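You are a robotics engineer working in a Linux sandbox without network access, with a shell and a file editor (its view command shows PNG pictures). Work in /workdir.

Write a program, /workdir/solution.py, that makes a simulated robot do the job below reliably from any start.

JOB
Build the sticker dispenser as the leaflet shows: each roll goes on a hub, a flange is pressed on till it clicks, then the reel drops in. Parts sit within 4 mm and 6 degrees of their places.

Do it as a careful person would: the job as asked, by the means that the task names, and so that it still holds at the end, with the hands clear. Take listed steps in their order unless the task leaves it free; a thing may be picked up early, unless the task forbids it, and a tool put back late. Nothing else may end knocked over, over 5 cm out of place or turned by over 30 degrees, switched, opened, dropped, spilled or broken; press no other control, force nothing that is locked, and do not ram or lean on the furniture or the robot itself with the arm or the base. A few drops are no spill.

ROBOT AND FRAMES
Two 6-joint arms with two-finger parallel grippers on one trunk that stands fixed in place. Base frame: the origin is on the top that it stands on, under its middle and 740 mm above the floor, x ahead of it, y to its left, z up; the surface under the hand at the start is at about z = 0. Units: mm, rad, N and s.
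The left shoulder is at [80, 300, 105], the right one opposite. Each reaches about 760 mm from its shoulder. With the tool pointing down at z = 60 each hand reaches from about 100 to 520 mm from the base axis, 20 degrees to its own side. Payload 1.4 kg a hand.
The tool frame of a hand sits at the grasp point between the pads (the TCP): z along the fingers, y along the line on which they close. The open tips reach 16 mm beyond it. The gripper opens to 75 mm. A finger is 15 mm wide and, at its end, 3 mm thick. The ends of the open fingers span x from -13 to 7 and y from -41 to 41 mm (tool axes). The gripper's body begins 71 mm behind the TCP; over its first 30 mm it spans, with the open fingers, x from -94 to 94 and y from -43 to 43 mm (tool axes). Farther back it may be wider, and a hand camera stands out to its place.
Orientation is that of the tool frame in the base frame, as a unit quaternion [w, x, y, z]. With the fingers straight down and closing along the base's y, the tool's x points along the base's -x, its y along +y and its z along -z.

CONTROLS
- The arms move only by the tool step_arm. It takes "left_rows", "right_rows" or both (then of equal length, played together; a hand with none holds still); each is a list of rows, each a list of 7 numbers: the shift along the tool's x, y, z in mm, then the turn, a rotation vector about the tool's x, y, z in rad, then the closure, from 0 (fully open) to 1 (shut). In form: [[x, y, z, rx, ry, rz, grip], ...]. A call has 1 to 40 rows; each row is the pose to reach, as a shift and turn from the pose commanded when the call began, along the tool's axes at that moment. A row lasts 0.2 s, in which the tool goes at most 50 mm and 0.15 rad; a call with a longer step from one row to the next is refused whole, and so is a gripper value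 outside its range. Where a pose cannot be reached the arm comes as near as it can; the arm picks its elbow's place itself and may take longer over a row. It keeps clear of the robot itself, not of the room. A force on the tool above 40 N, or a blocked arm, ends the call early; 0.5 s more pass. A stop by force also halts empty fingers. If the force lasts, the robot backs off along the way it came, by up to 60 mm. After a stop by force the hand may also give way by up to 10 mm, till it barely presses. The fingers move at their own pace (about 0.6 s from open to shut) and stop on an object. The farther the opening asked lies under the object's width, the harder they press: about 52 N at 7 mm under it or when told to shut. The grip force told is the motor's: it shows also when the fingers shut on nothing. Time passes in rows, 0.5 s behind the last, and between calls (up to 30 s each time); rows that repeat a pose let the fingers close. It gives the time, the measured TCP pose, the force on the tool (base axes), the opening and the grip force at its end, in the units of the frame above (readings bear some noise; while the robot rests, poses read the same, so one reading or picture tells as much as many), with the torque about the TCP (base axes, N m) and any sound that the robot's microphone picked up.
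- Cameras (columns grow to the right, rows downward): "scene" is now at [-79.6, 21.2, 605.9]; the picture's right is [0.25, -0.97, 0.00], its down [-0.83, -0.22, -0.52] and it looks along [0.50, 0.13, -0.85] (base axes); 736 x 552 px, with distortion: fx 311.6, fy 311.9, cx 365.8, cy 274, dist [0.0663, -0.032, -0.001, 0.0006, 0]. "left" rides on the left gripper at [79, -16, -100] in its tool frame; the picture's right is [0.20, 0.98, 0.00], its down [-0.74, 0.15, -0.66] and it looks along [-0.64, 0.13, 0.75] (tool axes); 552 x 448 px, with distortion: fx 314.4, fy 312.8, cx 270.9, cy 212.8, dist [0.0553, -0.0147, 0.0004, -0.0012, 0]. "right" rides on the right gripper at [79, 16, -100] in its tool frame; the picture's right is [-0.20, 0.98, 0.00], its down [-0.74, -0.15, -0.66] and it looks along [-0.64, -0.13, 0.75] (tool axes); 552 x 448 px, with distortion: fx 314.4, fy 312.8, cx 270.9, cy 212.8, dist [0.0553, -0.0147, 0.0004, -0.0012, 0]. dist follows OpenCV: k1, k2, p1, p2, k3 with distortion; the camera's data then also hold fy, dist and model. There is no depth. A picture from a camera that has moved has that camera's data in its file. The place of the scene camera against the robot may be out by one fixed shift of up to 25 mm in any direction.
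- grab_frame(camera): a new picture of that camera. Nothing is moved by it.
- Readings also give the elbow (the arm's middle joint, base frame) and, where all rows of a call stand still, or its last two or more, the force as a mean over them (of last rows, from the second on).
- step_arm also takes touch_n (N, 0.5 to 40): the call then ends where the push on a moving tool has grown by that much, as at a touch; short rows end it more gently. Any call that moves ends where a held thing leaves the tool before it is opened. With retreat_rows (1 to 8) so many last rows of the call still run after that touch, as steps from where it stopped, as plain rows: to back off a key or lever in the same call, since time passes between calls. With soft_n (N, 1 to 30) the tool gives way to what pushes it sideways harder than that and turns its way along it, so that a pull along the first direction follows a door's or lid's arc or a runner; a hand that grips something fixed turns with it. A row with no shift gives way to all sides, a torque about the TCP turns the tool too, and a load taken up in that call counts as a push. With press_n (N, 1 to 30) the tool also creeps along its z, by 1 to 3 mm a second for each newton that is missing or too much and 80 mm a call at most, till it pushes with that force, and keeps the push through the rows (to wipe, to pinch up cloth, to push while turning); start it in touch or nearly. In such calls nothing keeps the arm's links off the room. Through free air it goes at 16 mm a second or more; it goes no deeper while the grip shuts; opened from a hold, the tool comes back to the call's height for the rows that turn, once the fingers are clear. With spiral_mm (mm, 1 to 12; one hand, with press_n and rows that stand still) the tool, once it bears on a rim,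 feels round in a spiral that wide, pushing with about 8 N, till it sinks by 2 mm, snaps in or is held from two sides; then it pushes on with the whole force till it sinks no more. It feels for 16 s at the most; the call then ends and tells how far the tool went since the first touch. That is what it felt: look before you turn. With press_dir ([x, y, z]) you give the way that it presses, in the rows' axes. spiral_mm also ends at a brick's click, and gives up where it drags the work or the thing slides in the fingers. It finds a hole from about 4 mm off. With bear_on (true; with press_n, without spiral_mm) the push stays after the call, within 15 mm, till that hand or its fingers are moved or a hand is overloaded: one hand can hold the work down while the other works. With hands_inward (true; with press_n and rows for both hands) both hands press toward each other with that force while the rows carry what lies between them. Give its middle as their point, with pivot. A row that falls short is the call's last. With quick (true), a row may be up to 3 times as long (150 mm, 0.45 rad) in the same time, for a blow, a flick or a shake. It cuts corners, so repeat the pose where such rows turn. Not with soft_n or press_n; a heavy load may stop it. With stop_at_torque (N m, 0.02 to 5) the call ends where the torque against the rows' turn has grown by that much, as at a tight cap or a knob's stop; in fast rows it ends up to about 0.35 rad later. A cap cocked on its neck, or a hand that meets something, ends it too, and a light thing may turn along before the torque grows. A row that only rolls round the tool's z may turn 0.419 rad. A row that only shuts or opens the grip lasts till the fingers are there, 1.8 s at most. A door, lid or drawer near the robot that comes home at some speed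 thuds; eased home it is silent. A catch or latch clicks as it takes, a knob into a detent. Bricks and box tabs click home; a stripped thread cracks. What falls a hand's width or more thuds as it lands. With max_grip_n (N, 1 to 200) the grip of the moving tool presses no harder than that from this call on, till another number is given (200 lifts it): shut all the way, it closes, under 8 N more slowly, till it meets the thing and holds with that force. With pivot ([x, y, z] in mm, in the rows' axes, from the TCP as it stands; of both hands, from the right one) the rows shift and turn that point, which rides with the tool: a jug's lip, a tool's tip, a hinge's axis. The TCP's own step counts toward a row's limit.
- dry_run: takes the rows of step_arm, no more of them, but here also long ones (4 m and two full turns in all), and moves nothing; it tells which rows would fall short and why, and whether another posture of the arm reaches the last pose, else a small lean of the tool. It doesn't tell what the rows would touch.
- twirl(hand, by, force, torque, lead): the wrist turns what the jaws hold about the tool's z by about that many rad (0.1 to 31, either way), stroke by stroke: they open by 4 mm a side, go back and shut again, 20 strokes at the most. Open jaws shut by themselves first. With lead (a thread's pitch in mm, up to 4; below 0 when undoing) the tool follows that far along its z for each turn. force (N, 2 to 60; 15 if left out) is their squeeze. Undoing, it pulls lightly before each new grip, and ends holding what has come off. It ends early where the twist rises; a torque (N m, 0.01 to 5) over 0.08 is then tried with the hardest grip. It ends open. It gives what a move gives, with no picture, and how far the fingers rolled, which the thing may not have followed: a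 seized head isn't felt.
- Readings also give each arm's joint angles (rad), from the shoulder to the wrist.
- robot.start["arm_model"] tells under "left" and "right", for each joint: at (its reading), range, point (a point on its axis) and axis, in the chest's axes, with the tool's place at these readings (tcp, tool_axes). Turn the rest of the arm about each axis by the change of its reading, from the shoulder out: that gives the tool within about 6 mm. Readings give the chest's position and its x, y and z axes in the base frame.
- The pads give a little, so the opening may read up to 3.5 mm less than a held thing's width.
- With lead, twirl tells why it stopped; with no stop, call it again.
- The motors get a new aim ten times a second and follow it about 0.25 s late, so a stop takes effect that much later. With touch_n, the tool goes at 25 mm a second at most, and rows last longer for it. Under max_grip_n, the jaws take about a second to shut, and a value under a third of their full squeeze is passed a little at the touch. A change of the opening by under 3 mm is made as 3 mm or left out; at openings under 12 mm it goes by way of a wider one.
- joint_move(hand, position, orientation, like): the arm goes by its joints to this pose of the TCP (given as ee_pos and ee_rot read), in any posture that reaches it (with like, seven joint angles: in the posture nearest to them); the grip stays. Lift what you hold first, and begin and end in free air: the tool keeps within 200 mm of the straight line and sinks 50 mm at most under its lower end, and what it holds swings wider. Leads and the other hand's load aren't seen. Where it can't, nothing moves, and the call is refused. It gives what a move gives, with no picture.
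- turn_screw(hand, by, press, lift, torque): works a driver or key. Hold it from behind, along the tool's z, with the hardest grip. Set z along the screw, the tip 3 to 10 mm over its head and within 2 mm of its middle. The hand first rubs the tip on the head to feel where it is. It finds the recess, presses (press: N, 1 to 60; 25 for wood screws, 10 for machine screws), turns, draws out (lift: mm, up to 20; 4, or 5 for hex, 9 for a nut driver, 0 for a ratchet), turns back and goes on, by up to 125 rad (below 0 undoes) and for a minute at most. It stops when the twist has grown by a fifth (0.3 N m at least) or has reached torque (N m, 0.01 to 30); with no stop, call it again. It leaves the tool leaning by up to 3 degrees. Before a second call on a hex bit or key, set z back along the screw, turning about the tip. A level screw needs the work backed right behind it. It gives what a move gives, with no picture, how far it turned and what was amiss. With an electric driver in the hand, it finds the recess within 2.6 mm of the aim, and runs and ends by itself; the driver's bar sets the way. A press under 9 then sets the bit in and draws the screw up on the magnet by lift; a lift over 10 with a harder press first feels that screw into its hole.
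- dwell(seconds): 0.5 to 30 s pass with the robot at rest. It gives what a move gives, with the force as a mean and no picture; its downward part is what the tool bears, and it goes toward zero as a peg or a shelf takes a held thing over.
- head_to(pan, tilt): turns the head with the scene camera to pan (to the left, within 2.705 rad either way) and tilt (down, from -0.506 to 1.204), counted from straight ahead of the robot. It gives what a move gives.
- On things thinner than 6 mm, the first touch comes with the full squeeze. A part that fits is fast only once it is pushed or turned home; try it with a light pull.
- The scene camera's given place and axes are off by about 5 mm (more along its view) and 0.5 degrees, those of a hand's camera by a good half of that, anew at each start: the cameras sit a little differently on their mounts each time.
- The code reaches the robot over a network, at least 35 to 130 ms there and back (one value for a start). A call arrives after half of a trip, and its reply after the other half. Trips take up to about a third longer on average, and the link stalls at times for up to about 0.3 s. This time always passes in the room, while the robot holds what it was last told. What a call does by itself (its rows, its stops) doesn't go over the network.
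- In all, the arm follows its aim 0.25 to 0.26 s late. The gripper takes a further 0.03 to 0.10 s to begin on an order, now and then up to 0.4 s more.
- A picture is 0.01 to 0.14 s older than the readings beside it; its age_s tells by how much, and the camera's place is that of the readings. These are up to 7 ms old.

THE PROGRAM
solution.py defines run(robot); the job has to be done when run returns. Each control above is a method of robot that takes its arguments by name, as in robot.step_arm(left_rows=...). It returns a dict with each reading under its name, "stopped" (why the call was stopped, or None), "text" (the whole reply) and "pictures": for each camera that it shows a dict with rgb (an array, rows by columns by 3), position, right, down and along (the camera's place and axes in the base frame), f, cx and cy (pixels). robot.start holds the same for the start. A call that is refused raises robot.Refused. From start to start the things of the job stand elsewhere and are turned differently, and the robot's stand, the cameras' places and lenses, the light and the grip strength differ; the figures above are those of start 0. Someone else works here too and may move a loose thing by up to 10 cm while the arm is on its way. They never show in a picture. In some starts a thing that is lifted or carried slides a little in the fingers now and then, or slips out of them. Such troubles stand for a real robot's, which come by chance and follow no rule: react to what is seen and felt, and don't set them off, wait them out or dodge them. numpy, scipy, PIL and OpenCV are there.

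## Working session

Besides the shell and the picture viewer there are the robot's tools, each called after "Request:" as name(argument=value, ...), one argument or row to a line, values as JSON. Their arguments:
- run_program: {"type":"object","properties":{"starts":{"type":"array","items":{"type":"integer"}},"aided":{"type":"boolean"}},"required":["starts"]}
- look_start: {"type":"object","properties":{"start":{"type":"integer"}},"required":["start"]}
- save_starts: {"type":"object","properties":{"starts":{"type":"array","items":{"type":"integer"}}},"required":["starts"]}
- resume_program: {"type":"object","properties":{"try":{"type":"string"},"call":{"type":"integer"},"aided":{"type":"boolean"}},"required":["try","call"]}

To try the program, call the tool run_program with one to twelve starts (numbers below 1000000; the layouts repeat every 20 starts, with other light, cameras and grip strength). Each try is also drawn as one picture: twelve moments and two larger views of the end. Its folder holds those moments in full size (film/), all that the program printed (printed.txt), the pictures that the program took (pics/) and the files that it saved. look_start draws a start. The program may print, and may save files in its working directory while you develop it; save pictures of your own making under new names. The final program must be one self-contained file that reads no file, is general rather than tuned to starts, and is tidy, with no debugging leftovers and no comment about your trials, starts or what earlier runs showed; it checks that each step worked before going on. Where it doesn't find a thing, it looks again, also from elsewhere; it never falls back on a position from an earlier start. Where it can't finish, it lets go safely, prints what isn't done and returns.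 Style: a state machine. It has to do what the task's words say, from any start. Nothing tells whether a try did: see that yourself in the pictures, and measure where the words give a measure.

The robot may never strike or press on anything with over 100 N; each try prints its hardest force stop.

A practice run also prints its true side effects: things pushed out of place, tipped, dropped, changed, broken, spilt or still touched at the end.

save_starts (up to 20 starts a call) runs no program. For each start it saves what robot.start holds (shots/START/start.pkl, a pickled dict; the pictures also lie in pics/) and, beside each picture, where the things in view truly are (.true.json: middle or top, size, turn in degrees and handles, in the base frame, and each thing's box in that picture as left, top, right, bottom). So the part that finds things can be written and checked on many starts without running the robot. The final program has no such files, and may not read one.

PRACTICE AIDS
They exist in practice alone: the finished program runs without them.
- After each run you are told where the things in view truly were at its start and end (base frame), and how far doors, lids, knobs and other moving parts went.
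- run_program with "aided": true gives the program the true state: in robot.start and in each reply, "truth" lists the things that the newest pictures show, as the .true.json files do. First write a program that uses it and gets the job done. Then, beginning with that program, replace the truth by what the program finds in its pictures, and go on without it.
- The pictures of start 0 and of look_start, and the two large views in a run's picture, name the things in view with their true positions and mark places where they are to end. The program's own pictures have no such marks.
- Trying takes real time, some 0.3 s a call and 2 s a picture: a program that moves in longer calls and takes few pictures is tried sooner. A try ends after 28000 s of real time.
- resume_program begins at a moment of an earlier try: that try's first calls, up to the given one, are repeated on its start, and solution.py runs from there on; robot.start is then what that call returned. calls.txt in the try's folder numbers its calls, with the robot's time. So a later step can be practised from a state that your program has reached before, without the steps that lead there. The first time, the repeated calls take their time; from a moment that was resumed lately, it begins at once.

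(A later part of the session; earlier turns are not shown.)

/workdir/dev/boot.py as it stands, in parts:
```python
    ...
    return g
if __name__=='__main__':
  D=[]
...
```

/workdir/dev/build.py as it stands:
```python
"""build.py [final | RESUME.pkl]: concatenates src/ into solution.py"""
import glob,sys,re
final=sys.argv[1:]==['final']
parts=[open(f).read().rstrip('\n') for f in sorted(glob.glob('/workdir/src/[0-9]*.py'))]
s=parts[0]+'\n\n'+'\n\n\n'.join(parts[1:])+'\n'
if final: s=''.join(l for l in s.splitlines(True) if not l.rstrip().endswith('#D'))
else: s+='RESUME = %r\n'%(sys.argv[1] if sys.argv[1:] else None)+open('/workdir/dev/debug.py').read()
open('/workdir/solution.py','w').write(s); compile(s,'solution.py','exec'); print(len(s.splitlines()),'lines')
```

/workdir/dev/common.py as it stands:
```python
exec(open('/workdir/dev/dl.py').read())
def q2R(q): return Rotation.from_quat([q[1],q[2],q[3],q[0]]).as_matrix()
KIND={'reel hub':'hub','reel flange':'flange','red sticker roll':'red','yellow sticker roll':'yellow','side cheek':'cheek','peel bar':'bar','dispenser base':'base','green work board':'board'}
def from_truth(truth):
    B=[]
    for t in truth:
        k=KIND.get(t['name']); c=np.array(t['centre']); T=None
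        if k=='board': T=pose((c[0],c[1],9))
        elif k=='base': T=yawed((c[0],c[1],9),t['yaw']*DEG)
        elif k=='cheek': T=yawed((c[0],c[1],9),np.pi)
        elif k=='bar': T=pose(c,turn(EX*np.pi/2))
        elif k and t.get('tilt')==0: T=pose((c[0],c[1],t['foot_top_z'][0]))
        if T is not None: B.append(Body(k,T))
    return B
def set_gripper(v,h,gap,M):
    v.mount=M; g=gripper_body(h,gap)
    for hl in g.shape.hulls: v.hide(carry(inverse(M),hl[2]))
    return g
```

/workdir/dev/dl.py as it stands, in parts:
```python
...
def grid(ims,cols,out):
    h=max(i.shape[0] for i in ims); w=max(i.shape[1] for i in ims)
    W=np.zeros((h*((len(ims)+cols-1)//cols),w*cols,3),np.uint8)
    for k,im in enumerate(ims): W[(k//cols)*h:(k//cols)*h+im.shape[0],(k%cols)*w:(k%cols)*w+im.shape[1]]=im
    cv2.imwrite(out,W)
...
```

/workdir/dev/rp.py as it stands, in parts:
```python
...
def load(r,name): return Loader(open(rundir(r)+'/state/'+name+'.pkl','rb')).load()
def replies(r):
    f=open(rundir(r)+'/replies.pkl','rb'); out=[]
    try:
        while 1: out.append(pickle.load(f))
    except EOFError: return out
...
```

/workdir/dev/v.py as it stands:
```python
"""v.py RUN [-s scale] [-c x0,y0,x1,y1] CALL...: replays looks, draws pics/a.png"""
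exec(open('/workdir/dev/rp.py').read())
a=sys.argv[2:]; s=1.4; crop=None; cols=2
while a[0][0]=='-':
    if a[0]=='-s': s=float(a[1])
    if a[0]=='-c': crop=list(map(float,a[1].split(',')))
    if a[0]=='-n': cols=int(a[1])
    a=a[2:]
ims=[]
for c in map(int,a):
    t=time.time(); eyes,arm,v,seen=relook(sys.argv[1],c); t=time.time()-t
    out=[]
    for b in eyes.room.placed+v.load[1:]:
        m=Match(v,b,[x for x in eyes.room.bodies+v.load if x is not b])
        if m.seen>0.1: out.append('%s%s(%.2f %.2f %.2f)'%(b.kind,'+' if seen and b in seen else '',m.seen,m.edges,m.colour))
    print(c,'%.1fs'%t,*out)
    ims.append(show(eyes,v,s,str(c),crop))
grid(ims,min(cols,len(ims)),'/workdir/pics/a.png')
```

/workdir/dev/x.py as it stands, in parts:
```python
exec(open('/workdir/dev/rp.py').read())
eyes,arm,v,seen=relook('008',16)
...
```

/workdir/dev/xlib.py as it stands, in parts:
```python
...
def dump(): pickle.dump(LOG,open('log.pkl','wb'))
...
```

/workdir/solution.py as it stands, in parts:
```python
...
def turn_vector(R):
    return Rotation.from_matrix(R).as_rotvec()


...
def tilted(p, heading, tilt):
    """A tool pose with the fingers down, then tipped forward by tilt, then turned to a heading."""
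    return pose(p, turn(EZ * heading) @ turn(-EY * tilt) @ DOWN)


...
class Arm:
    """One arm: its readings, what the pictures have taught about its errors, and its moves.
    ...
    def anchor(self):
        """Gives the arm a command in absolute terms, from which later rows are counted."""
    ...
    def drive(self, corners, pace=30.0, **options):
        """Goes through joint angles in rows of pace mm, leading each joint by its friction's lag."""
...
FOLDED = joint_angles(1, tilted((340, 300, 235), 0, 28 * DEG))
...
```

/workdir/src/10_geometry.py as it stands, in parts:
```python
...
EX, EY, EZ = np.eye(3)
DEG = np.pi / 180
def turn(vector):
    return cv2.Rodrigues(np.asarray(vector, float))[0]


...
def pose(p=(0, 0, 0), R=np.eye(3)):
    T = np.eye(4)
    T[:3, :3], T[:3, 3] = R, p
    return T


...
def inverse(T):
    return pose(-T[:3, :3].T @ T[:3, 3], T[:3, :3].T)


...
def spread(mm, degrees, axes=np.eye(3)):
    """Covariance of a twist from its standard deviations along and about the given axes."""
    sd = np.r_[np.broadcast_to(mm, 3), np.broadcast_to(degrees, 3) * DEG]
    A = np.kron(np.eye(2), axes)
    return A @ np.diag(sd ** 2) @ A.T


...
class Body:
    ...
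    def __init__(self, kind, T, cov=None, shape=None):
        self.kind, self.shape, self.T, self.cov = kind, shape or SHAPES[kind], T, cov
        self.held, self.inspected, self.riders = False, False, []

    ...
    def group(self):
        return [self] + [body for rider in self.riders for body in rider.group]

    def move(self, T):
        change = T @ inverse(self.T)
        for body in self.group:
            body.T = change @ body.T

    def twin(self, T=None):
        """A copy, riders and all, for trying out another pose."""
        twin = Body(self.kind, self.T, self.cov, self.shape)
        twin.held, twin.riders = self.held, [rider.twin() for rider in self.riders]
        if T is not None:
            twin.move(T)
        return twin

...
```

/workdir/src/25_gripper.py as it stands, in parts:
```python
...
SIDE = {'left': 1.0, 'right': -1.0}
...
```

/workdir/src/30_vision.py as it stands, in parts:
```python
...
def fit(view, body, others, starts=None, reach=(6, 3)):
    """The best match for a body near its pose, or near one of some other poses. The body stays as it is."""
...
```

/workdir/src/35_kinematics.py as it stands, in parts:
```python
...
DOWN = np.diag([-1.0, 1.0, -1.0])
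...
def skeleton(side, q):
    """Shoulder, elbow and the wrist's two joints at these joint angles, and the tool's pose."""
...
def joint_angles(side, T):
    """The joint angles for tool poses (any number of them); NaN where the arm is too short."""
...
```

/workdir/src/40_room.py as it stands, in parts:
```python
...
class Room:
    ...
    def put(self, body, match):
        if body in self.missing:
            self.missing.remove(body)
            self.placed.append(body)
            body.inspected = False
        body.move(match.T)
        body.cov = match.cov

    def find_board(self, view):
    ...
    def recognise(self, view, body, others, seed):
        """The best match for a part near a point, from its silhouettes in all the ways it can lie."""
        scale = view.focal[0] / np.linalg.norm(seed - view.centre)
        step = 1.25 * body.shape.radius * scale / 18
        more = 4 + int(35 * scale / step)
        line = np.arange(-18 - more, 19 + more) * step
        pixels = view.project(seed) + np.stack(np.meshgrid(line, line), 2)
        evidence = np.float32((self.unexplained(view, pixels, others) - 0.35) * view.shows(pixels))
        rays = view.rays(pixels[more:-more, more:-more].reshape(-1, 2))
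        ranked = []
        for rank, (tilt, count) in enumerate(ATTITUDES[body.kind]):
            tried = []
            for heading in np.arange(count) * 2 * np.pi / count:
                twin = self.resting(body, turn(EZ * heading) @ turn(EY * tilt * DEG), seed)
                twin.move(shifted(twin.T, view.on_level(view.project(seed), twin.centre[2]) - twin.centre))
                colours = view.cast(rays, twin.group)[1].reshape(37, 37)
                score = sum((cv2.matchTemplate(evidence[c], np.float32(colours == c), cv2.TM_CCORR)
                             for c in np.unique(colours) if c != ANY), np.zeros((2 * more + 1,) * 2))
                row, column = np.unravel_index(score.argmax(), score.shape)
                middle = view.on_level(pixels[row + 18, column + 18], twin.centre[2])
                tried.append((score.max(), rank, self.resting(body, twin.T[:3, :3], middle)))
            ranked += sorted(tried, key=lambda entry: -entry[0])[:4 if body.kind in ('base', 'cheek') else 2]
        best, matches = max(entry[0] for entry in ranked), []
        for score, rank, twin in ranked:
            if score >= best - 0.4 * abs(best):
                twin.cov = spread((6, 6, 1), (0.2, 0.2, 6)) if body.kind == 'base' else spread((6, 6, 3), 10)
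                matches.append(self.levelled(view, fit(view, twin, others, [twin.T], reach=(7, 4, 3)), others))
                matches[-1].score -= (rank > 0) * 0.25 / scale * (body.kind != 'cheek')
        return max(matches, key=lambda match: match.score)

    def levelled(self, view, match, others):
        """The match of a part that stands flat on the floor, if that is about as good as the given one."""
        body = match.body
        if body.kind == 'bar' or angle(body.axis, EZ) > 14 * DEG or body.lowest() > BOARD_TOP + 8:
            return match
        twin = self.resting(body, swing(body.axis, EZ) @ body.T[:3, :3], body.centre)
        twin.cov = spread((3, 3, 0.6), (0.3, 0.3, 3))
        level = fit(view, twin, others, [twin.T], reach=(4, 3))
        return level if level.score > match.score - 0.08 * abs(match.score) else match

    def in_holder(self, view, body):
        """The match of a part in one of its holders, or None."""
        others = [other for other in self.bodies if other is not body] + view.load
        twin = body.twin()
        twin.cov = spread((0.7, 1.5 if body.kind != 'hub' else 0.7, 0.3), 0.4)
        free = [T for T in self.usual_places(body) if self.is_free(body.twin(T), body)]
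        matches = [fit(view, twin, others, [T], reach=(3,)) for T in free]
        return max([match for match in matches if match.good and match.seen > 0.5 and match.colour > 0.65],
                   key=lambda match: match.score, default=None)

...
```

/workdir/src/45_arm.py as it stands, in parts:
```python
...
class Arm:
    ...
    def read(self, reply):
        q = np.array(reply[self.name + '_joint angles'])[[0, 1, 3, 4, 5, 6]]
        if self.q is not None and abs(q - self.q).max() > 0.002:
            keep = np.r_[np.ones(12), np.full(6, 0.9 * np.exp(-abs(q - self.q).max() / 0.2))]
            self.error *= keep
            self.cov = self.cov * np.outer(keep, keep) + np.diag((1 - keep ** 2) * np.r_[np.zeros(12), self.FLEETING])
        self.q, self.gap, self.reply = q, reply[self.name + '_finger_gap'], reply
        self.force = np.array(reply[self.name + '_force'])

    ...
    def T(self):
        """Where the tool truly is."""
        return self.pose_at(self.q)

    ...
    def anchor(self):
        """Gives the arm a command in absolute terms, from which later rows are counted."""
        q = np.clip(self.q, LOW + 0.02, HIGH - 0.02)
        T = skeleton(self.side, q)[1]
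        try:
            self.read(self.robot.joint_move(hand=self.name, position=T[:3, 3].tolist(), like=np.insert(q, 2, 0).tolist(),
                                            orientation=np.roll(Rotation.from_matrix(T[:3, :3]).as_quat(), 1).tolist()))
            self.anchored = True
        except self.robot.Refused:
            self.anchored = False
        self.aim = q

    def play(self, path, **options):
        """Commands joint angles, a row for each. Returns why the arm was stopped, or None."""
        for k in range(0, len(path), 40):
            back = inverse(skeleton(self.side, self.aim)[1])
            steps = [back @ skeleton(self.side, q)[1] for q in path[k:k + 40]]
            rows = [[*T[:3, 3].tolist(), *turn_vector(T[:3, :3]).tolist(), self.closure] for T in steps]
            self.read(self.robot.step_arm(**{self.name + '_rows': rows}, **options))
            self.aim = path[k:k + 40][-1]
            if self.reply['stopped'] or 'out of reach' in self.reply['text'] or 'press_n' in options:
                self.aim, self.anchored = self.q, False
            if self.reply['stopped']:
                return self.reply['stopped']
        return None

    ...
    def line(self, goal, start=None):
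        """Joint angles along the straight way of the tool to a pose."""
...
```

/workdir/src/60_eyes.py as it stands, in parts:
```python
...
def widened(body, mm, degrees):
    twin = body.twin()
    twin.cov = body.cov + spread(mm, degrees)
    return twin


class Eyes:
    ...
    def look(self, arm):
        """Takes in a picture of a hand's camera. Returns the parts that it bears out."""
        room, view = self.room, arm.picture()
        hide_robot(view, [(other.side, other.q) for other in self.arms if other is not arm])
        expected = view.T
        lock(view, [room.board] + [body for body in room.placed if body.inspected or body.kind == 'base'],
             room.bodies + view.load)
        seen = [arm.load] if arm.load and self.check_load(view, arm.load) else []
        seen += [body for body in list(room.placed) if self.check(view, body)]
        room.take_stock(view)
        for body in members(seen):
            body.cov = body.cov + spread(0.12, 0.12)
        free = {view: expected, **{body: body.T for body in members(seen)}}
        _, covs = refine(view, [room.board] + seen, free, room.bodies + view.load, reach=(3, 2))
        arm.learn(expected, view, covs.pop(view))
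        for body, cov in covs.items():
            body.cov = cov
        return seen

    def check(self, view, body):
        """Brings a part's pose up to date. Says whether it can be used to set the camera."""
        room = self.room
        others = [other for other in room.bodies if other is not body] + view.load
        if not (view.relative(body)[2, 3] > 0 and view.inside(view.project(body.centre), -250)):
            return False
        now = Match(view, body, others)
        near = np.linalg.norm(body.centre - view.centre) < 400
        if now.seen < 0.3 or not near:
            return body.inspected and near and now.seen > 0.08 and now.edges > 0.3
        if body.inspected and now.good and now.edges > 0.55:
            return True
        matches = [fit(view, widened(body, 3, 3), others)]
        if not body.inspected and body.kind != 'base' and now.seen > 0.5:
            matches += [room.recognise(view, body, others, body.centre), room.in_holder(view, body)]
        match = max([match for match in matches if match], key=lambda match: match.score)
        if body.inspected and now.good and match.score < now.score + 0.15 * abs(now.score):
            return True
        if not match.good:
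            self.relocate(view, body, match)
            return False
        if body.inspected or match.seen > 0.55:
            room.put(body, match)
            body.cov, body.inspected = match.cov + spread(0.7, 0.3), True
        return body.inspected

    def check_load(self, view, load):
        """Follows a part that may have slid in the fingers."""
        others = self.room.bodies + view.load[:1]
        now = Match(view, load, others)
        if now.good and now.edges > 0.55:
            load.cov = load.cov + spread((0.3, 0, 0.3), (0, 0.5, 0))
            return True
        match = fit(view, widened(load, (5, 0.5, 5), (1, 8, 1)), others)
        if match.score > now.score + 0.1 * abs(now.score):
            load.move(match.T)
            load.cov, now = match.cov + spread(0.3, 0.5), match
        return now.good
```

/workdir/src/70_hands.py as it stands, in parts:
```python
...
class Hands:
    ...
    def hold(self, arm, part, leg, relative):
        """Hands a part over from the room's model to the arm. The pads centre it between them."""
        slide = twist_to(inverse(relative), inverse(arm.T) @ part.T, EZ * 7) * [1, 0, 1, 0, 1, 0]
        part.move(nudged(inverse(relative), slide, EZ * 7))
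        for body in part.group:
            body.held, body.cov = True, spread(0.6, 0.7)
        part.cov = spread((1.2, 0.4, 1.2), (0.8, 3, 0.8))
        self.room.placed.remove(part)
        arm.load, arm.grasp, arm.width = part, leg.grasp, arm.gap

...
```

```bash
cd /workdir && python3 - <<'E'
s=open('src/10_geometry.py').read()
s=s.replace('''        change = T @ inverse(self.T)
        for body in self.group:
            body.T = change @ body.T
''','''        change, self.T = T @ inverse(self.T), T
        for body in self.group[1:]:
            body.T = change @ body.T

    def leeway(self, mm, degrees):
        """The covariance of a small move; a part that stands level stays so."""
        if self.held:
            return spread((mm, 0.1 * mm, mm), (0.15 * degrees, degrees, 0.15 * degrees))
        return spread((mm, mm, 0.05 * mm), (0.05 * degrees, 0.05 * degrees, degrees)) if self.level else spread(mm, degrees)
''')
s=s.replace("self.held, self.inspected, self.riders = False, False, []","self.held, self.level, self.inspected, self.riders = False, False, False, []")
s=s.replace("twin.held, twin.riders = self.held, [rider.twin() for rider in self.riders]","twin.held, twin.level, twin.riders = self.held, self.level, [rider.twin() for rider in self.riders]")
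open('src/10_geometry.py','w').write(s)
s=open('src/40_room.py').read()
s=s.replace("        body.cov = match.cov\n","        body.cov, body.level = match.cov, match.body.level\n")
s=s.replace('''                twin.cov = spread((6, 6, 1), (0.2, 0.2, 6)) if body.kind == 'base' else spread((6, 6, 3), 10)
''','''                twin.level = body.kind == 'base'
                twin.cov = twin.leeway(6, 6) if twin.level else spread((6, 6, 3), 10)
''')
s=s.replace('''        twin.cov = spread((3, 3, 0.6), (0.3, 0.3, 3))
''','''        twin.level, twin.cov = True, spread((3, 3, 0.3), (0.2, 0.2, 3))
''')
s=s.replace('''        twin.cov = spread((0.7, 1.5 if body.kind != 'hub' else 0.7, 0.3), 0.4)
''','''        twin.level, twin.cov = True, spread((0.5, 1.5 if body.kind != 'hub' else 0.5, 0.2), 0.3)
''')
open('src/40_room.py','w').write(s)
s=open('src/60_eyes.py').read()
s=s.replace("twin.cov = body.cov + spread(mm, degrees)","twin.cov = body.cov + body.leeway(mm, degrees)")
s=s.replace("body.cov = body.cov + spread(0.12, 0.12)","body.cov = body.cov + body.leeway(0.15, 0.15)")
s=s.replace('''        matches = [fit(view, widened(body, 3, 3), others)]
        if not body.inspected and body.kind != 'base' and now.seen > 0.5:
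            matches += [room.recognise(view, body, others, body.centre), room.in_holder(view, body)]
        match = max([match for match in matches if match], key=lambda match: match.score)
''','''        match = fit(view, widened(body, 3, 3), others)
        if not body.inspected and body.kind != 'base' and now.seen > 0.5:
            for rival, favour in ((room.recognise(view, body, others, body.centre), 0.0), (room.in_holder(view, body), 0.25)):
                if rival and rival.score > match.score - favour * abs(match.score):
                    match = rival
''')
s=s.replace("match.cov + spread(0.7, 0.3), True","match.cov + body.leeway(0.7, 0.3), True")
s=s.replace("load.cov + spread((0.3, 0, 0.3), (0, 0.5, 0))","load.cov + load.leeway(0.3, 0.5)")
s=s.replace("widened(load, (5, 0.5, 5), (1, 8, 1))","widened(load, 5, 8)")
s=s.replace("match.cov + spread(0.3, 0.5), match","match.cov + load.leeway(0.3, 0.5), match")
open('src/60_eyes.py','w').write(s)
s=open('src/70_hands.py').read()
s=s.replace("body.held, body.cov = True, spread(0.6, 0.7)","body.held, body.level, body.cov = True, False, spread(0.6, 0.7)")
open('src/70_hands.py','w').write(s)
E
python3 dev/build.py
```

```text
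2096 lines
```

Request:
run_program(
  starts=[3],
  aided=true,
)

```text
start 3: the program ran to its end; ended at 217 s after 157 calls; force stops 0; side effects: none; picture: runs/009_start3/film.png
truly, at the start (base frame, mm): dispenser base middle [390.0, 221.0, 52.0], turned -70.0 degrees; side cheek middle [440.0, 430.0, 49.0], turned 180.0 degrees; reel hub middle [335.0, 415.0, 55.0], turned 90.0 degrees; yellow sticker roll middle [396.0, -105.0, 30.0], turned 165.0 degrees; side cheek middle [440.0, 30.0, 49.0], turned 180.0 degrees; reel hub middle [335.0, 45.0, 55.0], turned 90.0 degrees; red sticker roll middle [453.0, 557.0, 30.0], turned -63.0 degrees; peel bar middle [254.0, 230.0, 23.0], turned -90.0 degrees; reel flange middle [57.0, 481.0, 6.0], turned -171.0 degrees; reel flange middle [133.0, 16.0, 6.0], turned -41.0 degrees; yellow t-shirt middle [329.0, -328.0, 32.0], its own corners (two of the hem, then the upper outer ends) [[325.0, -249.0, 1.0], [333.0, -321.0, 1.0], [231.0, -377.0, 1.0], [406.0, -273.0, 1.0]], the middle of its top edge [307.0, -412.0, 5.0], 20% lying open; duster middle [282.0, 795.0, 20.0], its own corners [[341.0, 818.0, 1.0], [401.0, 763.0, 24.0], [206.0, 748.0, 1.0], [282.0, 895.0, 1.0]], 23% lying open; green work board middle [355.0, 230.0, 12.0], turned -90.0 degrees
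truly, at the end (base frame, mm): dispenser base middle [390.0, 221.0, 52.0], turned -70.0 degrees; side cheek middle [419.0, 139.0, 55.0], turned -70.0 degrees; reel hub middle [335.0, 414.0, 55.0], turned 91.0 degrees; yellow sticker roll middle [334.0, 415.0, 54.0], turned -111.0 degrees; side cheek middle [360.0, 302.0, 55.0], turned -70.0 degrees; reel hub middle [335.0, 45.0, 55.0], turned 90.0 degrees; red sticker roll middle [453.0, 557.0, 30.0], turned -63.0 degrees; peel bar middle [254.0, 230.0, 23.0], turned -90.0 degrees; reel flange middle [335.0, 415.0, 84.0], turned 113.0 degrees; reel flange middle [133.0, 16.0, 6.0], turned -41.0 degrees; green work board middle [355.0, 230.0, 12.0], turned -90.0 degrees; sticker dispenser leaflet middle [626.0, 237.0, 133.0], turned -89.0 degrees; yellow t-shirt middle [329.0, -328.0, 32.0], its own corners (two of the hem, then the upper outer ends) [[325.0, -249.0, 1.0], [333.0, -321.0, 1.0], [231.0, -377.0, 1.0], [406.0, -273.0, 1.0]], the middle of its top edge [307.0, -412.0, 5.0], 20% lying open; duster middle [282.0, 795.0, 20.0], its own corners [[341.0, 818.0, 1.0], [401.0, 763.0, 24.0], [206.0, 748.0, 1.0], [282.0, 895.0, 1.0]], 23% lying open
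Trouble: no way is found to put the hub in place
calls 157 t 216.6 real 213/252
```

```bash
cd /workdir && cut -c1-190 runs/009_start3/notes.txt | tail -n +14
```

```text
[16 37s]   look 5 r [ 0.2 -2.4 -4.5] [-0.3  0.6  0.2] bBh bar[ 0.2  5.5 -0. ]
[16 37s] == STATE decide missing [] real 25/36
[17 37s]   overview 6
[17 37s] == STATE cheek missing [] real 26/37
[17 37s] PLAN cheek [457.6  43.7  48.4] left lean -24 cost 4.2 to [378.  316.8  14.8]
[17 37s] travel right 1
[18 46s] travel left 2
[20 51s]   look 7 l [ 0.2  1.1 -0.3] [0.5 0.  0. ] cyh yellow*[-0.6 -1.8 -0.2]
[20 51s] take miss 36.0 [-2.   4.  -0.2] [-0.1  0.7  0. ]
[22 53s]   look 8 l [ 0.2  0.2 -0.4] [ 0.3 -0.1 -0.1] cyh
[22 53s] take miss 20 [0.3 0.7 3. ] [-0.2 -0.1 -0.1]
[25 56s] at grasp [0.1 0.4 0.5]
[26 58s] gap 9.3 10 59.9
[28 59s]   look 9 l [ 0.1 -0.1 -0.2] [ 0.2 -0.1  0. ] cyh cheek[-0.2  0.   0.9]
[28 59s] travel left 3
[30 68s]   look 10 l [ 0.6  1.7 -0.4] [-0.4  0.1  0. ] cbcrh
[30 68s] bring [-0.1 -0.3 -0.1] [ 0.  -0.1 -0.1]
[35 72s]   look 11 l [ 0.  -1.4 -0.4] [-0.1  0.  -0.3] cbcrh
[35 72s] align 17.0 [ 2.  -1.2  1. ] -> [2.1 0.5 1.3] [ 0.2 -0.5  0.3]
[40 75s]   look 12 l [0.4 0.3 0.1] [-0.1 -0.   0. ] cbcrh
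[40 75s] align 17.0 [ 1.2 -0.4  0.7] -> [ 0.8 -0.8  0.6] [ 0.  -0.3  0.1]
[45 79s]   look 13 l [-0.2  0.8  0. ] [-0.1  0.1  0.1] cbcrh
[45 79s] align 17.0 [0.1 0.  0.9] -> [ 0.4 -0.8  0.8] [-0.1 -0.2  0.3]
[50 82s]   look 14 l [ 0.3 -0.3 -0.3] [ 0.   0.  -0.2] cbcrh
[50 82s] align 17.0 [ 0.7 -0.3  0.6] -> [0.4 0.2 0.9] [ 0.1 -0.2 -0. ]
[52 84s]   look 15 l [0.5 0.4 0.4] [-0.2 -0.1  0.1] cbcrh
[52 84s] entered None 7.71 of 14.0 [-1.4  0.6 -0.9]
[54 86s]   look 16 l [ 0.2 -0.8  0.1] [ 0.  -0.  -0.1] cbcrh
[54 86s] seated None 0.42 [-0.2  0.4  0.5]
[57 89s]   look 17 l [-0.1  1.3 -0.2] [-0.1  0.   0.2] bcrhc
[57 89s] left cheek True (0.2, 0.8)
[57 89s] == STATE decide missing [] real 81/97
[58 89s]   overview 18
[58 89s] == STATE cheek missing [] real 82/98
[58 89s] PLAN cheek [457.9 444.3  48.3] left lean -12 cost 6.5 to [436.6 152.6  14.9]
[58 89s] travel left 3
[60 97s]   look 19 l [ 0.5 -2.2  0.8] [-0.3 -0.1  0.1] bcBh bar[-0.  -2.5  0.1]
[60 97s] take miss 36.0 [-0.5  1.2 -2.4] [0.1 0.6 0. ]
[61 99s] at grasp [0.4 0.3 0.9]
[62 100s] gap 9.3 10 60.4
[64 102s]   look 20 l [ 0.5  0.3 -0.1] [-0.2 -0.3  0.1] cbBh
[64 102s] travel left 3
[66 111s]   look 21 l [0.6 0.8 0.6] [ 0.2 -0.1  0.1] cb
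[66 111s] bring [-0.4 -0.4  0.1] [ 0.   0.  -0.2]
[71 115s]   look 22 l [-0.7 -0.4 -0.7] [ 0.1  0.1 -0.1] cb
[71 115s] align 17.0 [-0.1  0.   2.9] -> [0.7 0.3 3.6] [-0.1 -0.4  0. ]
[76 118s]   look 23 l [-0.7 -0.5 -0.1] [ 0.1  0.  -0.1] cb
[76 118s] align 17.0 [-1.4  0.3  0.1] -> [-0.7  0.6  0.2] [0. 0. 0.]
[81 122s]   look 24 l [ 0.1 -0.2  0. ] [ 0.1  0.  -0. ] cb
[81 122s] align 17.0 [ 0.3 -0.   0.4] -> [0.2 0.1 0.4] [ 0.  -0.1  0.1]
[83 124s]   look 25 l [-0.3 -0.5  0.2] [ 0.1  0.  -0.2] cb
[83 124s] entered None 7.75 of 14.0 [ 7.9 -4.2  0.8]
[85 126s]   look 26 l [-0.2 -0.2  0.2] [ 0.  -0.   0.1] cb
[85 126s] seated None 0.18 [0.3 0.2 0.3]
[88 129s]   look 27 l [0.8 1.1 0.3] [ 0.1 -0.1  0.1] bc
[88 129s] left cheek True (0.2, 0.7)
[88 129s] == STATE decide missing [] real 121/143
[89 129s]   overview 28
[89 129s] workplaces [np.float64(19.7), np.float64(17.7)]
[89 129s] == STATE roll missing [] real 122/147
[89 129s] PLAN yellow [412.3 -93.8  29.6] left lean -24 cost 4.7 to [352.4 428.9  33. ]
[89 129s] travel left 2
[91 136s]   look 29 l [ 0.   1.1 -2.1] [ 0.4 -0.2 -0.2] y yellow[0.8 1.7 0.5]
[91 136s] == STATE decide missing [] real 126/152
[92 136s]   overview 30
[92 136s] == STATE roll missing [] real 127/153
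[92 136s] PLAN yellow [412.9 -92.   30.1] left lean -24 cost 4.6 to [352.4 428.9  33. ]
[92 136s] travel left 1
[94 138s]   look 31 l [-0.3 -0.7 -0.4] [ 0.2 -0.1 -0.1] y
[94 138s] take miss 36.0 [ 0.6  1.8 -2.8] [0.1 0.4 0.2]
[96 140s]   look 32 l [ 0.  -0.3  0.2] [ 0.1 -0.1 -0.1] y
[96 140s] take miss 20 [ 0.3 -1.1  0.1] [-0.  -0.1 -0.4]
[101 145s] at grasp [-1.7  0.8 -4.1]
[102 147s] gap 52.7 54 23.4
[104 149s]   look 33 l [ 0.1  1.9 -1.2] [0.3 0.  0. ] y yellow[ 1.7  0.3 -1.5]
[104 149s] travel left 3
[106 156s]   look 34 l [ 1.2 -1.1  0.1] [-0.2 -0.2 -0.1] yh
[106 156s] bring [-0.1  0.1 -0.1] [0.1 0.1 0.4]
[109 158s]   look 35 l [ 0.   0.  -0.4] [-0.1 -0.   0. ] yh
[109 158s] align 69.0 [ 0.7 -0.1  0.4] -> [ 0.6 -0.1  0.7] [ 0.3 -0.2  0. ]
[111 161s]   look 36 l [0.2 0.1 0.2] [-0.1 -0.1  0. ] yh
[111 161s] entered None 59.26 of 66.0 [ 0.4  0.1 -0.7]
[113 166s]   look 37 l [0.5 0.2 0.6] [-0.2 -0.3  0.1] yrh
[113 166s] seated None -0.05 [0.1 0.6 1.3]
[116 169s]   look 38 l [-0.3 -0.1 -0.8] [-0.1  0.1  0.2] rhy yellow[-1.5 -0.3  0.3]
[116 169s] left yellow True (1.4, 0.2)
[116 169s] == STATE decide missing [] real 156/184
[117 169s]   overview 39
[117 169s] == STATE flange missing [] real 156/185
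[117 169s] PLAN flange [ 74.4 494.8   6. ] left lean -6 cost 7.0 to [352.1 428.3  77. ]
[117 169s] travel left 2
[119 174s]   look 40 l [ 0.8 -0.4 -0.4] [-0.2 -0.2 -0.1] f flange*[-1.3  0.2  0.1]
[119 174s] == STATE flange missing [] real 159/190
[119 174s] PLAN flange [ 73.  495.    6.1] left lean -6 cost 6.9 to [352.1 428.3  77. ]
[119 174s] travel left 3
[121 180s]   look 41 l [ 0.4 -1.8 -1.3] [-0.1 -0.   0. ] f
[121 180s] take miss 36.0 [0.2 5.4 1.3] [ 0.2 -0.1 -0.4]
[123 181s]   look 42 l [ 0.2 -0.2 -0.5] [-0. -0.  0.] f
[123 181s] take miss 20 [0.2 1.1 1.3] [ 0.4 -0.1  0. ]
[128 186s] at grasp [ 1.1  0.  -0.7]
[129 187s] gap 18.6 20 60.3
[131 188s]   look 43 l [-0.  0.  0.] [0. 0. 0.] f flange[-0.5 -0.1 -0.9]
[131 188s] travel left 2
[133 193s]   look 44 l [-0.3  0.4  0.9] [-0.1 -0.3  0.2] fh
[133 193s] bring [ 0.2 -0.1  0. ] [-0.   0.1 -0.1]
[138 197s]   look 45 l [0.2 0.2 0.2] [-0.1 -0.1 -0. ] fh
[138 197s] align 25.0 [-0.3  0.6 -1.8] -> [-0.4  0.4 -2. ] [0. 0. 0.]
[143 200s]   look 46 l [ 0.2 -0.   0.3] [-0.1 -0.1 -0. ] fh
[143 200s] align 25.0 [-0.   0.3 -0.8] -> [-0.3  0.3 -1.1] [ 0.1 -0.   0. ]
[145 202s]   look 47 l [-0.4  0.4  0.1] [-0.1  0.   0. ] fh
[145 202s] entered None 16.73 of 22.0 [1.2 0.8 2.5]
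[147 204s]   look 48 l [ 0.4 -0.1  0.5] [-0.  -0.1  0. ] fh
[147 204s] seated None 1.67 [0.8 0.4 1.9]
[148 205s] press 2 None 1.55 [1.7 0.8 5.3] 0.0, 104.9]
chest axes: [[1.0, 0.0, 0.0001], [0.0, 1.0, 0.0001], [-0.0001, -0.0001, 1.0]]
head pan, tilt: [0.524, 1.004]
[149 206s] press 5 None 1.21 [2.7 1.4 7.3] 0.0, 104.9]
chest axes: [[1.0, 0.0, 0.0001], [0.0, 1.0, 0.0001], [-0.0001, -0.0001, 1.0]]
head pan, tilt: [0.524, 1.004]
[150 207s] press 9 None 0.41 [3.8 1.4 9.4] 0.0, 104.9]
chest axes: [[1.0, 0.0, 0.0001], [0.0, 1.0, 0.0001], [-0.0001, -0.0001, 1.0]]
head pan, tilt: [0.524, 1.004]
[151 209s] press 13 None -0.12 [ 3.   1.3 12.7] 0.0, 104.9]
chest axes: [[1.0, 0.0, 0.0001], [0.0, 1.0, 0.0002], [-0.0001, -0.0002, 1.0]]
head pan, tilt: [0.524, 1.004]
[152 212s] press 17 None -0.29 [ 1.9  1.6 14.4] 0.0, 104.9]
chest axes: [[1.0, 0.0, 0.0002], [0.0, 1.0, 0.0002], [-0.0002, -0.0002, 1.0]]
head pan, tilt: [0.524, 1.004]
[156 217s]   look 49 l [-0.1 -0.  -0.2] [-0.1 -0.1  0.1] rhf flange[-0.3  0.1  1.2]
[156 217s] left flange True (1.4, 0.2)
[156 217s] == STATE decide missing [] real 212/247
[157 217s]   overview 50
[157 217s] == STATE reel missing [] real 213/248
[157 217s] TROUBLE no way is found to put the hub in place
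[157 217s] END real 213/252
```

```bash
cd /workdir && cat > dev/lag.py <<'E'
exec(open('/workdir/dev/rp.py').read())
def chain(r):
    aim={};last={};out=[]
    for n,(name,kw,rep) in enumerate(replies(r),1):
        for h in SIDE:
            if h+'_joint angles' not in rep: continue
            q=np.array(rep[h+'_joint angles'])[[0,1,3,4,5,6]]
            if name=='joint_move' and kw['hand']==h: aim[h]=pose(kw['position'],q2R(kw['orientation']))
            elif name=='step_arm' and h+'_rows' in kw and h in aim:
                row=kw[h+'_rows'][-1]; aim[h]=aim[h]@pose(row[:3],turn(row[3:6]))
                if rep['stopped'] or 'press_n' in kw: del aim[h]
            else:
                last[h]=q; continue
            if h in aim and h in last: out.append((n,h,joint_angles(SIDE[h],aim[h]),q,last[h],np.array(rep[h+'_force']),len(kw.get(h+'_rows',[]))))
            last[h]=q
    return out
if __name__=='__main__':
    np.set_printoptions(precision=2)
    lo,hi=int(sys.argv[2]),int(sys.argv[3])
    for n,h,a,q,l,F,rows in chain(sys.argv[1]):
        if lo<=n<=hi: print(n,h[0],rows,'aim-q',(a-q)/DEG,'moved',((q-l)/DEG).round(1),F.round(0))
E
python3 dev/lag.py 009 29 50; python3 dev/lag.py 009 90 104; python3 - <<'E'
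exec(open('/workdir/dev/rp.py').read())
r=replies('009'); print(r[151][2].keys()); print(r[151][2]['text'][:300])
E
```

```text
29 l 34 aim-q [-0.18 -0.12 -0.16 -0.31  0.05  0.12] moved [-32.4 -42.2  53.6 -19.7  28.3  74. ] [-2.  0. -1.]
31 l 2 aim-q [ 0.4  -0.4   0.16 -0.34  0.52  0.15] moved [ 0.7 -0.3  1.9 -2.3  0.3  0.3] [ 6. -0.  2.]
32 l 1 aim-q [ 0.11 -0.35 -0.21 -0.43  0.11 -0.31] moved [ 0.1  0.  -0.5  0.3  0.3  0. ] [ 2.  0. -2.]
33 l 1 aim-q [-0.18 -0.29 -0.04 -0.06  0.04  0.02] moved [ 0.  -0.1  0.7 -0.6 -0.4 -0.3] [6. 1. 2.]
34 l 1 aim-q [ 0.1  -0.22 -0.51  0.03  0.34  0.41] moved [-0.3  0.  -0.4  0.5  0.1  0. ] [-2. -1. -3.]
36 l 1 aim-q [ 0.04 -0.2  -0.32 -0.39  0.53  0.11] moved [ 0.1  0.  -0.2 -0.1  0.   0.3] [-1. -0. -2.]
37 l 1 aim-q [-0.08 -0.24  0.   -0.1   0.08  0.03] moved [-0.1  0.1  0.2 -0.2  0.4 -0.3] [ 1. -0. -1.]
38 l 1 aim-q [-0.11 -0.23 -0.43 -0.17 -0.2   0.01] moved [ 0.2 -0.1 -0.1  0.5 -0.2  0.4] [2. 2. 0.]
39 l 1 aim-q [-0.13 -0.14 -0.32 -0.43  0.1   0.02] moved [-0.3  0.   0.  -0.3 -0.1 -0.5] [ 0. -1. -1.]
41 l 1 aim-q [ 0.15 -0.11 -0.45  0.11  0.27  0.23] moved [ 0.3 -0.2  0.7 -0.5  0.1  0.3] [-2.  1. -1.]
42 l 1 aim-q [-0.14  0.26 -0.97  0.56  0.03  0.07] moved [-0.1  0.  -0.1  0.1  0.  -0.1] [-1. -0. -1.]
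43 l 1 aim-q [ 0.2   0.16 -0.58  0.14  0.13 -0.05] moved [-0.2  0.1 -0.4  0.4 -0.2  0.3] [-5. -1. -2.]
44 l 1 aim-q [ 0.1  -0.17 -0.39 -0.19  0.16  0.15] moved [ 0.3  0.2 -0.1 -0.2  0.2 -0.6] [-0. -0. -1.]
46 l 1 aim-q [ 0.13 -0.32 -0.   -0.09  0.12  0.1 ] moved [ 0.1 -0.1  0.   0.1  0.   0.6] [ 2.  0. -0.]
47 l 1 aim-q [ 0.07 -0.27 -0.04 -0.31  0.14 -0.28] moved [-0.2  0.   0.   0.  -0.1 -0.1] [0. 0. 1.]
48 l 1 aim-q [ 0.13 -0.31 -0.07 -0.3   0.16 -0.02] moved [ 0.2  0.1  0.   0.   0.1 -0.2] [ 0.  1. -1.]
49 l 1 aim-q [-0.03 -0.29 -0.09 -0.29  0.01  0.08] moved [-0.2 -0.1  0.   0.  -0.1  0.2] [ 0.  0. -0.]
90 l 13 aim-q [-0.11  1.09 -1.14  0.2  -0.13 -0.2 ] moved [ 28.   16.9 -16.1 -17.5  -5.5 -37.5] [-6.  9. -2.]
93 l 2 aim-q [-0.3   0.63 -0.56  0.32 -0.43 -0.17] moved [-1.3  0.  -0.2  0.2 -3.9 -8.6] [ 1. -1.  0.]
95 l 4 aim-q [-0.12  0.58  0.03 -0.11 -0.32 -0.08] moved [-0.3  1.8  0.9 -2.2 -0.1  0.4] [ 0. -0.  1.]
97 l 4 aim-q [ 0.03  0.01  0.39 -0.71 -0.25 -0.13] moved [ 0.3  3.2 -1.7 -1.7  0.  -0.4] [-3.  4. -1.]
98 l 1 aim-q [-0.02 -0.6   0.61 -0.32  0.02  0.23] moved [-0.3  0.   0.8 -0.3  0.  -0.1] [-1.  0. -0.]
99 l 1 aim-q [ 0.06 -0.46  0.48 -0.24  0.18  0.21] moved [ 0.3 -0.1 -0.3  0.1 -0.1  0.1] [ 9. -9.  1.]
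100 l 1 aim-q [ 0.02 -0.38  0.22 -0.08  0.31  0.15] moved [-0.3  0.   0.6 -0.3  0.  -0.1] [ 2. -2.  0.]
101 l 1 aim-q [ 0.25 -0.23  0.26 -0.19  0.18  0.17] moved [ 0.1 -0.1 -1.1  0.6  0.2  0.1] [ 7. -9.  1.]
102 l 2 aim-q [ 0.14 -0.23  0.26 -0.48  0.18 -0.  ] moved [0.1 0.  0.  0.3 0.  0.2] [-2.  2. -1.]
103 l 5 aim-q [-0.06  0.54 -0.86  0.43 -0.11 -0.11] moved [ 0.1  0.  -5.5  5.4  0.1  0.1] [ 8. -8.  2.]
dict_keys(['stopped', 'text', 't', 'left_ee_pos', 'left_ee_rot', 'left_force', 'left_wrist_torque', 'left_finger_gap', 'left_grip_force', 'left_joint angles', 'left_elbow', 'right_ee_pos', 'right_ee_rot', 'right_force', 'right_wrist_torque', 'right_finger_gap', 'right_grip_force', 'right_joint angles', 'right_elbow', "left joints allow a turn about the tool's z of", 'chest position', 'chest axes', 'head pan, tilt', 'truth'])
t: 211.5
left_ee_pos: [334.9, 415.1, 96.6]
left_ee_rot: [0.075, -0.237, 0.969, -0.001]
left_force: [1.9, 1.6, 14.4]
left_wrist_torque: [-0.03, 0.17, 0.02]
left_finger_gap: 18.6
left_grip_force: 59.7
left_joint angles: [-0.422, 0.134, 0.0, 1.78, 1.08, 1.541, 0.061]
left_elbow: [110.0, 322.8, 367.1]
r
```

```bash
cd /workdir && cat > dev/x.py <<'E'
exec(open('/workdir/dev/rp.py').read())
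np.set_printoptions(precision=2)
L=pickle.load(open('runs/007_start11/log.pkl','rb'))
for h in SIDE:
    aim=None; res={}
    for tag,r in L:
        if tag=='jm' or tag=='start' or tag=='pic': continue
        q=np.array(r[h+'_joint angles'])[[0,1,3,4,5,6]]
        if aim is None:
            bx,by=355,30; s=SIDE[h]
            aim=pose([bx-10,by+s*170,150],turn(EZ*-s*20*DEG)@turn(EY*-12*DEG)@DOWN)
        row=r['rows'][-1]; aim=aim@pose(row[:3],turn(row[3:6]))
        a=joint_angles(SIDE[h],aim); T=skeleton(SIDE[h],q)[1]
        res.setdefault(tag,[]).append(np.r_[(a-q)/DEG,aim[:3,3]-T[:3,3]])
    for t,v in res.items(): v=np.array(v); print(h,t,'mean',v.mean(0),'sd',v.std(0))
E
python3 dev/x.py
```

```text
left hold mean [ 0.05  0.15 -0.12  0.12  0.06 -0.    0.03 -0.08 -0.19] sd [0.19 0.3  0.24 0.32 0.22 0.18 0.88 0.73 1.42]
left step mean [ 0.03 -0.1  -0.03  0.03  0.01 -0.01 -0.15 -0.11  0.62] sd [0.15 0.23 0.27 0.24 0.18 0.18 0.66 0.68 0.86]
left rand mean [ 0.02  0.   -0.11  0.04  0.    0.02  0.22 -0.19  0.49] sd [0.2  0.34 0.29 0.29 0.23 0.17 0.82 0.8  1.61]
left dither mean [ 0.01 -0.   -0.08  0.05  0.01  0.01  0.06 -0.06  0.35] sd [0.09 0.15 0.16 0.12 0.13 0.14 0.43 0.45 0.55]
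right hold mean [ 0.01  0.1  -0.13  0.15 -0.04 -0.01 -0.16  0.07  0.02] sd [0.15 0.32 0.32 0.28 0.23 0.21 0.78 0.94 1.52]
right step mean [ 0.06 -0.01 -0.05  0.06  0.05  0.04 -0.17  0.17  0.26] sd [0.14 0.26 0.28 0.27 0.17 0.23 0.64 0.68 0.94]
right rand mean [-0.02 -0.   -0.11  0.03 -0.06  0.05  0.2   0.19  0.5 ] sd [0.19 0.35 0.37 0.28 0.16 0.26 0.82 1.13 1.79]
right dither mean [-0.05  0.06 -0.06  0.01 -0.02  0.    0.3  -0.07 -0.02] sd [0.11 0.08 0.11 0.1  0.09 0.09 0.57 0.45 0.57]
```

```bash
cd /workdir && cat > dev/e6.py <<'E'

import pickle
def run(robot):
    arms=[Arm(robot,n) for n in SIDE]; rng=np.random.default_rng(1); out=[]
    def both(paths):
        kw={}
        for a,path in zip(arms,paths):
            back=inverse(skeleton(a.side,a.aim)[1]); st=[back@skeleton(a.side,q)[1] for q in path]
            kw[a.name+'_rows']=[[*T[:3,3].tolist(),*turn_vector(T[:3,:3]).tolist(),0] for T in st]; a.aim=path[-1]
        r=robot.step_arm(**kw)
        for a in arms: a.read(r)
    for a in arms: a.drive([a.q-np.eye(6)[1]*0.33],20)
    for a in arms: a.drive([FOLDED]); a.anchor()
    LAG=np.array([0.25, 0.42, 0.45, 0.38, 0.25, 0.25])*DEG
    for poses in ([((330,420,150),20,10),((400,-60,150),35,30)],[((420,60,150),-35,28),((340,-280,150),0,8)]):
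        homes=[joint_angles(a.side,tilted(p,h*DEG,t*DEG)) for a,(p,h,t) in zip(arms,poses)]
        for a,q in zip(arms,homes): a.drive([q])
        for k in range(13):
            for how in 'ABCDEFG':
                goals=[q+rng.normal(0,0.2*DEG,6) for q in homes]; paths=[]; q0=[a.q for a in arms]; a0=[a.aim for a in arms]
                for a,g in zip(arms,goals):
                    lead=LAG*np.tanh((g-a.q)/(0.12*DEG))
                    if how=='A': p=[g+lead]
                    if how=='B': p=list(np.linspace(a.aim,g+lead,6)[1:])
                    if how=='C': p=[g+LAG*2.4*f for f in(1,-.8,.62,-.47,.34,-.23,.13,-.06,0)]
                    if how=='D': p=[g-LAG*2.5]*2+list(np.linspace(g-LAG,g+LAG,5))
                    if how=='E': p=[g+lead*0.5]
                    if how=='F': p=list(np.linspace(a.aim,g+lead,4)[1:])+[g+lead,g]
                    if how=='G': p=[g+LAG*np.array([1,1,-1,1,-1,1])*2.2*f for f in(1,1,-.75,-.75,.55,.55,-.4,-.4,.25,.25,0)]
                    paths.append(p)
                both(paths)
                for a,g,q,m in zip(arms,goals,q0,a0): out.append((poses[0][0],a.name,how,g,q,m,a.aim,a.q))
    pickle.dump(out,open('out.pkl','wb'))
E
cp solution.py /tmp/keep.py; cat src/00* src/1* src/2* src/3* src/4* src/50* dev/e6.py > solution.py
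```

```text
(no output)
```

Request:
run_program(
  starts=[6],
  aided=true,
)

```text
start 6: the program ran to its end; ended at 332 s after 192 calls; force stops 0; side effects: none; picture: runs/010_start6/film.png
truly, at the start (base frame, mm): dispenser base middle [375.0, 30.0, 52.0], turned -90.0 degrees; side cheek middle [440.0, 230.0, 49.0], turned 180.0 degrees; reel hub middle [373.0, 206.0, 53.0], turned 65.0 degrees; yellow sticker roll middle [431.0, -304.0, 30.0], turned -105.0 degrees; side cheek middle [440.0, -170.0, 49.0], turned 180.0 degrees; reel hub middle [327.0, -187.0, 53.0], turned -160.0 degrees; red sticker roll middle [428.0, 346.0, 30.0], turned 87.0 degrees; peel bar middle [254.0, 30.0, 23.0], turned -90.0 degrees; reel flange middle [241.0, 251.0, 15.0], turned -85.0 degrees; reel flange middle [223.0, -195.0, 15.0], turned 73.0 degrees; yellow t-shirt middle [329.0, -528.0, 32.0], its own corners (two of the hem, then the upper outer ends) [[325.0, -449.0, 1.0], [333.0, -521.0, 1.0], [231.0, -577.0, 1.0], [406.0, -473.0, 1.0]], the middle of its top edge [307.0, -612.0, 5.0], 20% lying open; green work board middle [355.0, 30.0, 12.0], turned -90.0 degrees; duster middle [282.0, 595.0, 20.0], its own corners [[341.0, 618.0, 1.0], [401.0, 563.0, 24.0], [206.0, 548.0, 1.0], [282.0, 695.0, 1.0]], 23% lying open; sticker dispenser leaflet middle [625.0, 26.0, 133.0], turned -91.0 degrees
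truly, at the end (base frame, mm): dispenser base middle [375.0, 30.0, 52.0], turned -90.0 degrees; side cheek middle [440.0, 230.0, 49.0], turned 180.0 degrees; reel hub middle [373.0, 206.0, 53.0], turned 65.0 degrees; yellow sticker roll middle [431.0, -304.0, 30.0], turned -105.0 degrees; side cheek middle [440.0, -170.0, 49.0], turned 180.0 degrees; reel hub middle [327.0, -187.0, 53.0], turned -160.0 degrees; red sticker roll middle [428.0, 346.0, 30.0], turned 87.0 degrees; peel bar middle [254.0, 30.0, 23.0], turned -90.0 degrees; reel flange middle [241.0, 251.0, 15.0], turned -85.0 degrees; reel flange middle [223.0, -195.0, 15.0], turned 73.0 degrees; green work board middle [355.0, 30.0, 12.0], turned -90.0 degrees; sticker dispenser leaflet middle [625.0, 26.0, 133.0], turned -91.0 degrees; yellow t-shirt middle [329.0, -528.0, 32.0], its own corners (two of the hem, then the upper outer ends) [[325.0, -449.0, 1.0], [333.0, -521.0, 1.0], [231.0, -577.0, 1.0], [406.0, -473.0, 1.0]], the middle of its top edge [307.0, -612.0, 5.0], 20% lying open
```

```bash
cd /workdir && cat > dev/x.py <<'E'
exec(open('/workdir/dev/rp.py').read())
np.set_printoptions(precision=2)
L=pickle.load(open('runs/010_start6/out.pkl','rb'))
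for how in 'ABCDEFG':
    o=how; E=[]
    for key in sorted({(x[0],x[1]) for x in L}):
        v=[x for x in L if (x[0],x[1])==key and x[2]==how]; s=SIDE[key[1]]
        e=np.array([skeleton(s,x[7])[1][:3,3]-skeleton(s,x[3])[1][:3,3] for x in v]); E.append([(x[7]-x[3])/DEG for x in v])
        o+='  xy rms %.2f sd %.2f z %.2f±%.2f'%(np.sqrt((e[:,:2]**2).sum(1).mean()),np.sqrt(e[:,:2].var(0).sum()),e[:,2].mean(),e[:,2].std())
    E=np.vstack(E); print(o,E.std(0))
ims=[]
for j in range(6):
    im=np.full((300,300,3),255,np.uint8); cv2.line(im,(150,0),(150,300),(200,200,200)); cv2.line(im,(0,150),(300,150),(200,200,200)); cv2.line(im,(0,300),(300,0),(200,200,200))
    for x in L:
        if x[2] in 'ABE':
            cv2.circle(im,(int(150+(x[6][j]-x[4][j])/DEG*110),int(150-(x[7][j]-x[4][j])/DEG*110)),2,{'A':(255,0,0),'B':(0,0,255),'E':(0,150,0)}[x[2]],-1)
    ims.append(im)
grid(ims,3,'pics/a.png')
E
python3 dev/x.py
```

```text
A  xy rms 1.17 sd 1.16 z -0.09±0.90  xy rms 1.67 sd 1.60 z -0.36±1.46  xy rms 1.51 sd 1.45 z -0.15±1.53  xy rms 1.64 sd 1.47 z 0.40±0.73 [0.13 0.2  0.34 0.21 0.12 0.13]
B  xy rms 1.72 sd 1.67 z -0.55±1.55  xy rms 1.44 sd 1.39 z -0.13±1.65  xy rms 1.71 sd 1.43 z -0.55±1.90  xy rms 1.76 sd 1.66 z 0.02±1.12 [0.15 0.18 0.38 0.25 0.13 0.14]
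C  xy rms 1.18 sd 1.01 z -0.22±1.03  xy rms 1.14 sd 1.08 z 0.09±1.28  xy rms 1.38 sd 1.04 z 0.19±1.30  xy rms 1.23 sd 0.80 z 0.21±0.64 [0.15 0.21 0.32 0.2  0.09 0.14]
D  xy rms 2.27 sd 0.74 z -2.36±0.69  xy rms 2.10 sd 0.84 z -3.46±0.89  xy rms 3.32 sd 1.09 z -3.79±1.02  xy rms 2.02 sd 0.80 z -2.19±0.65 [0.14 0.18 0.26 0.17 0.1  0.14]
E  xy rms 0.92 sd 0.79 z -0.03±0.71  xy rms 0.96 sd 0.84 z -0.92±0.83  xy rms 1.31 sd 1.09 z -0.85±0.98  xy rms 1.17 sd 0.95 z -0.33±0.72 [0.14 0.14 0.24 0.21 0.13 0.14]
F  xy rms 1.21 sd 1.19 z 0.25±0.44  xy rms 1.05 sd 0.97 z -0.08±0.76  xy rms 0.96 sd 0.73 z -0.80±1.20  xy rms 1.30 sd 1.20 z 0.31±0.80 [0.15 0.15 0.28 0.21 0.12 0.12]
G  xy rms 1.13 sd 1.00 z -0.36±0.88  xy rms 0.93 sd 0.83 z -0.31±0.86  xy rms 1.56 sd 1.11 z -0.72±1.06  xy rms 1.06 sd 0.93 z -0.65±0.61 [0.16 0.2  0.29 0.19 0.12 0.15]
```

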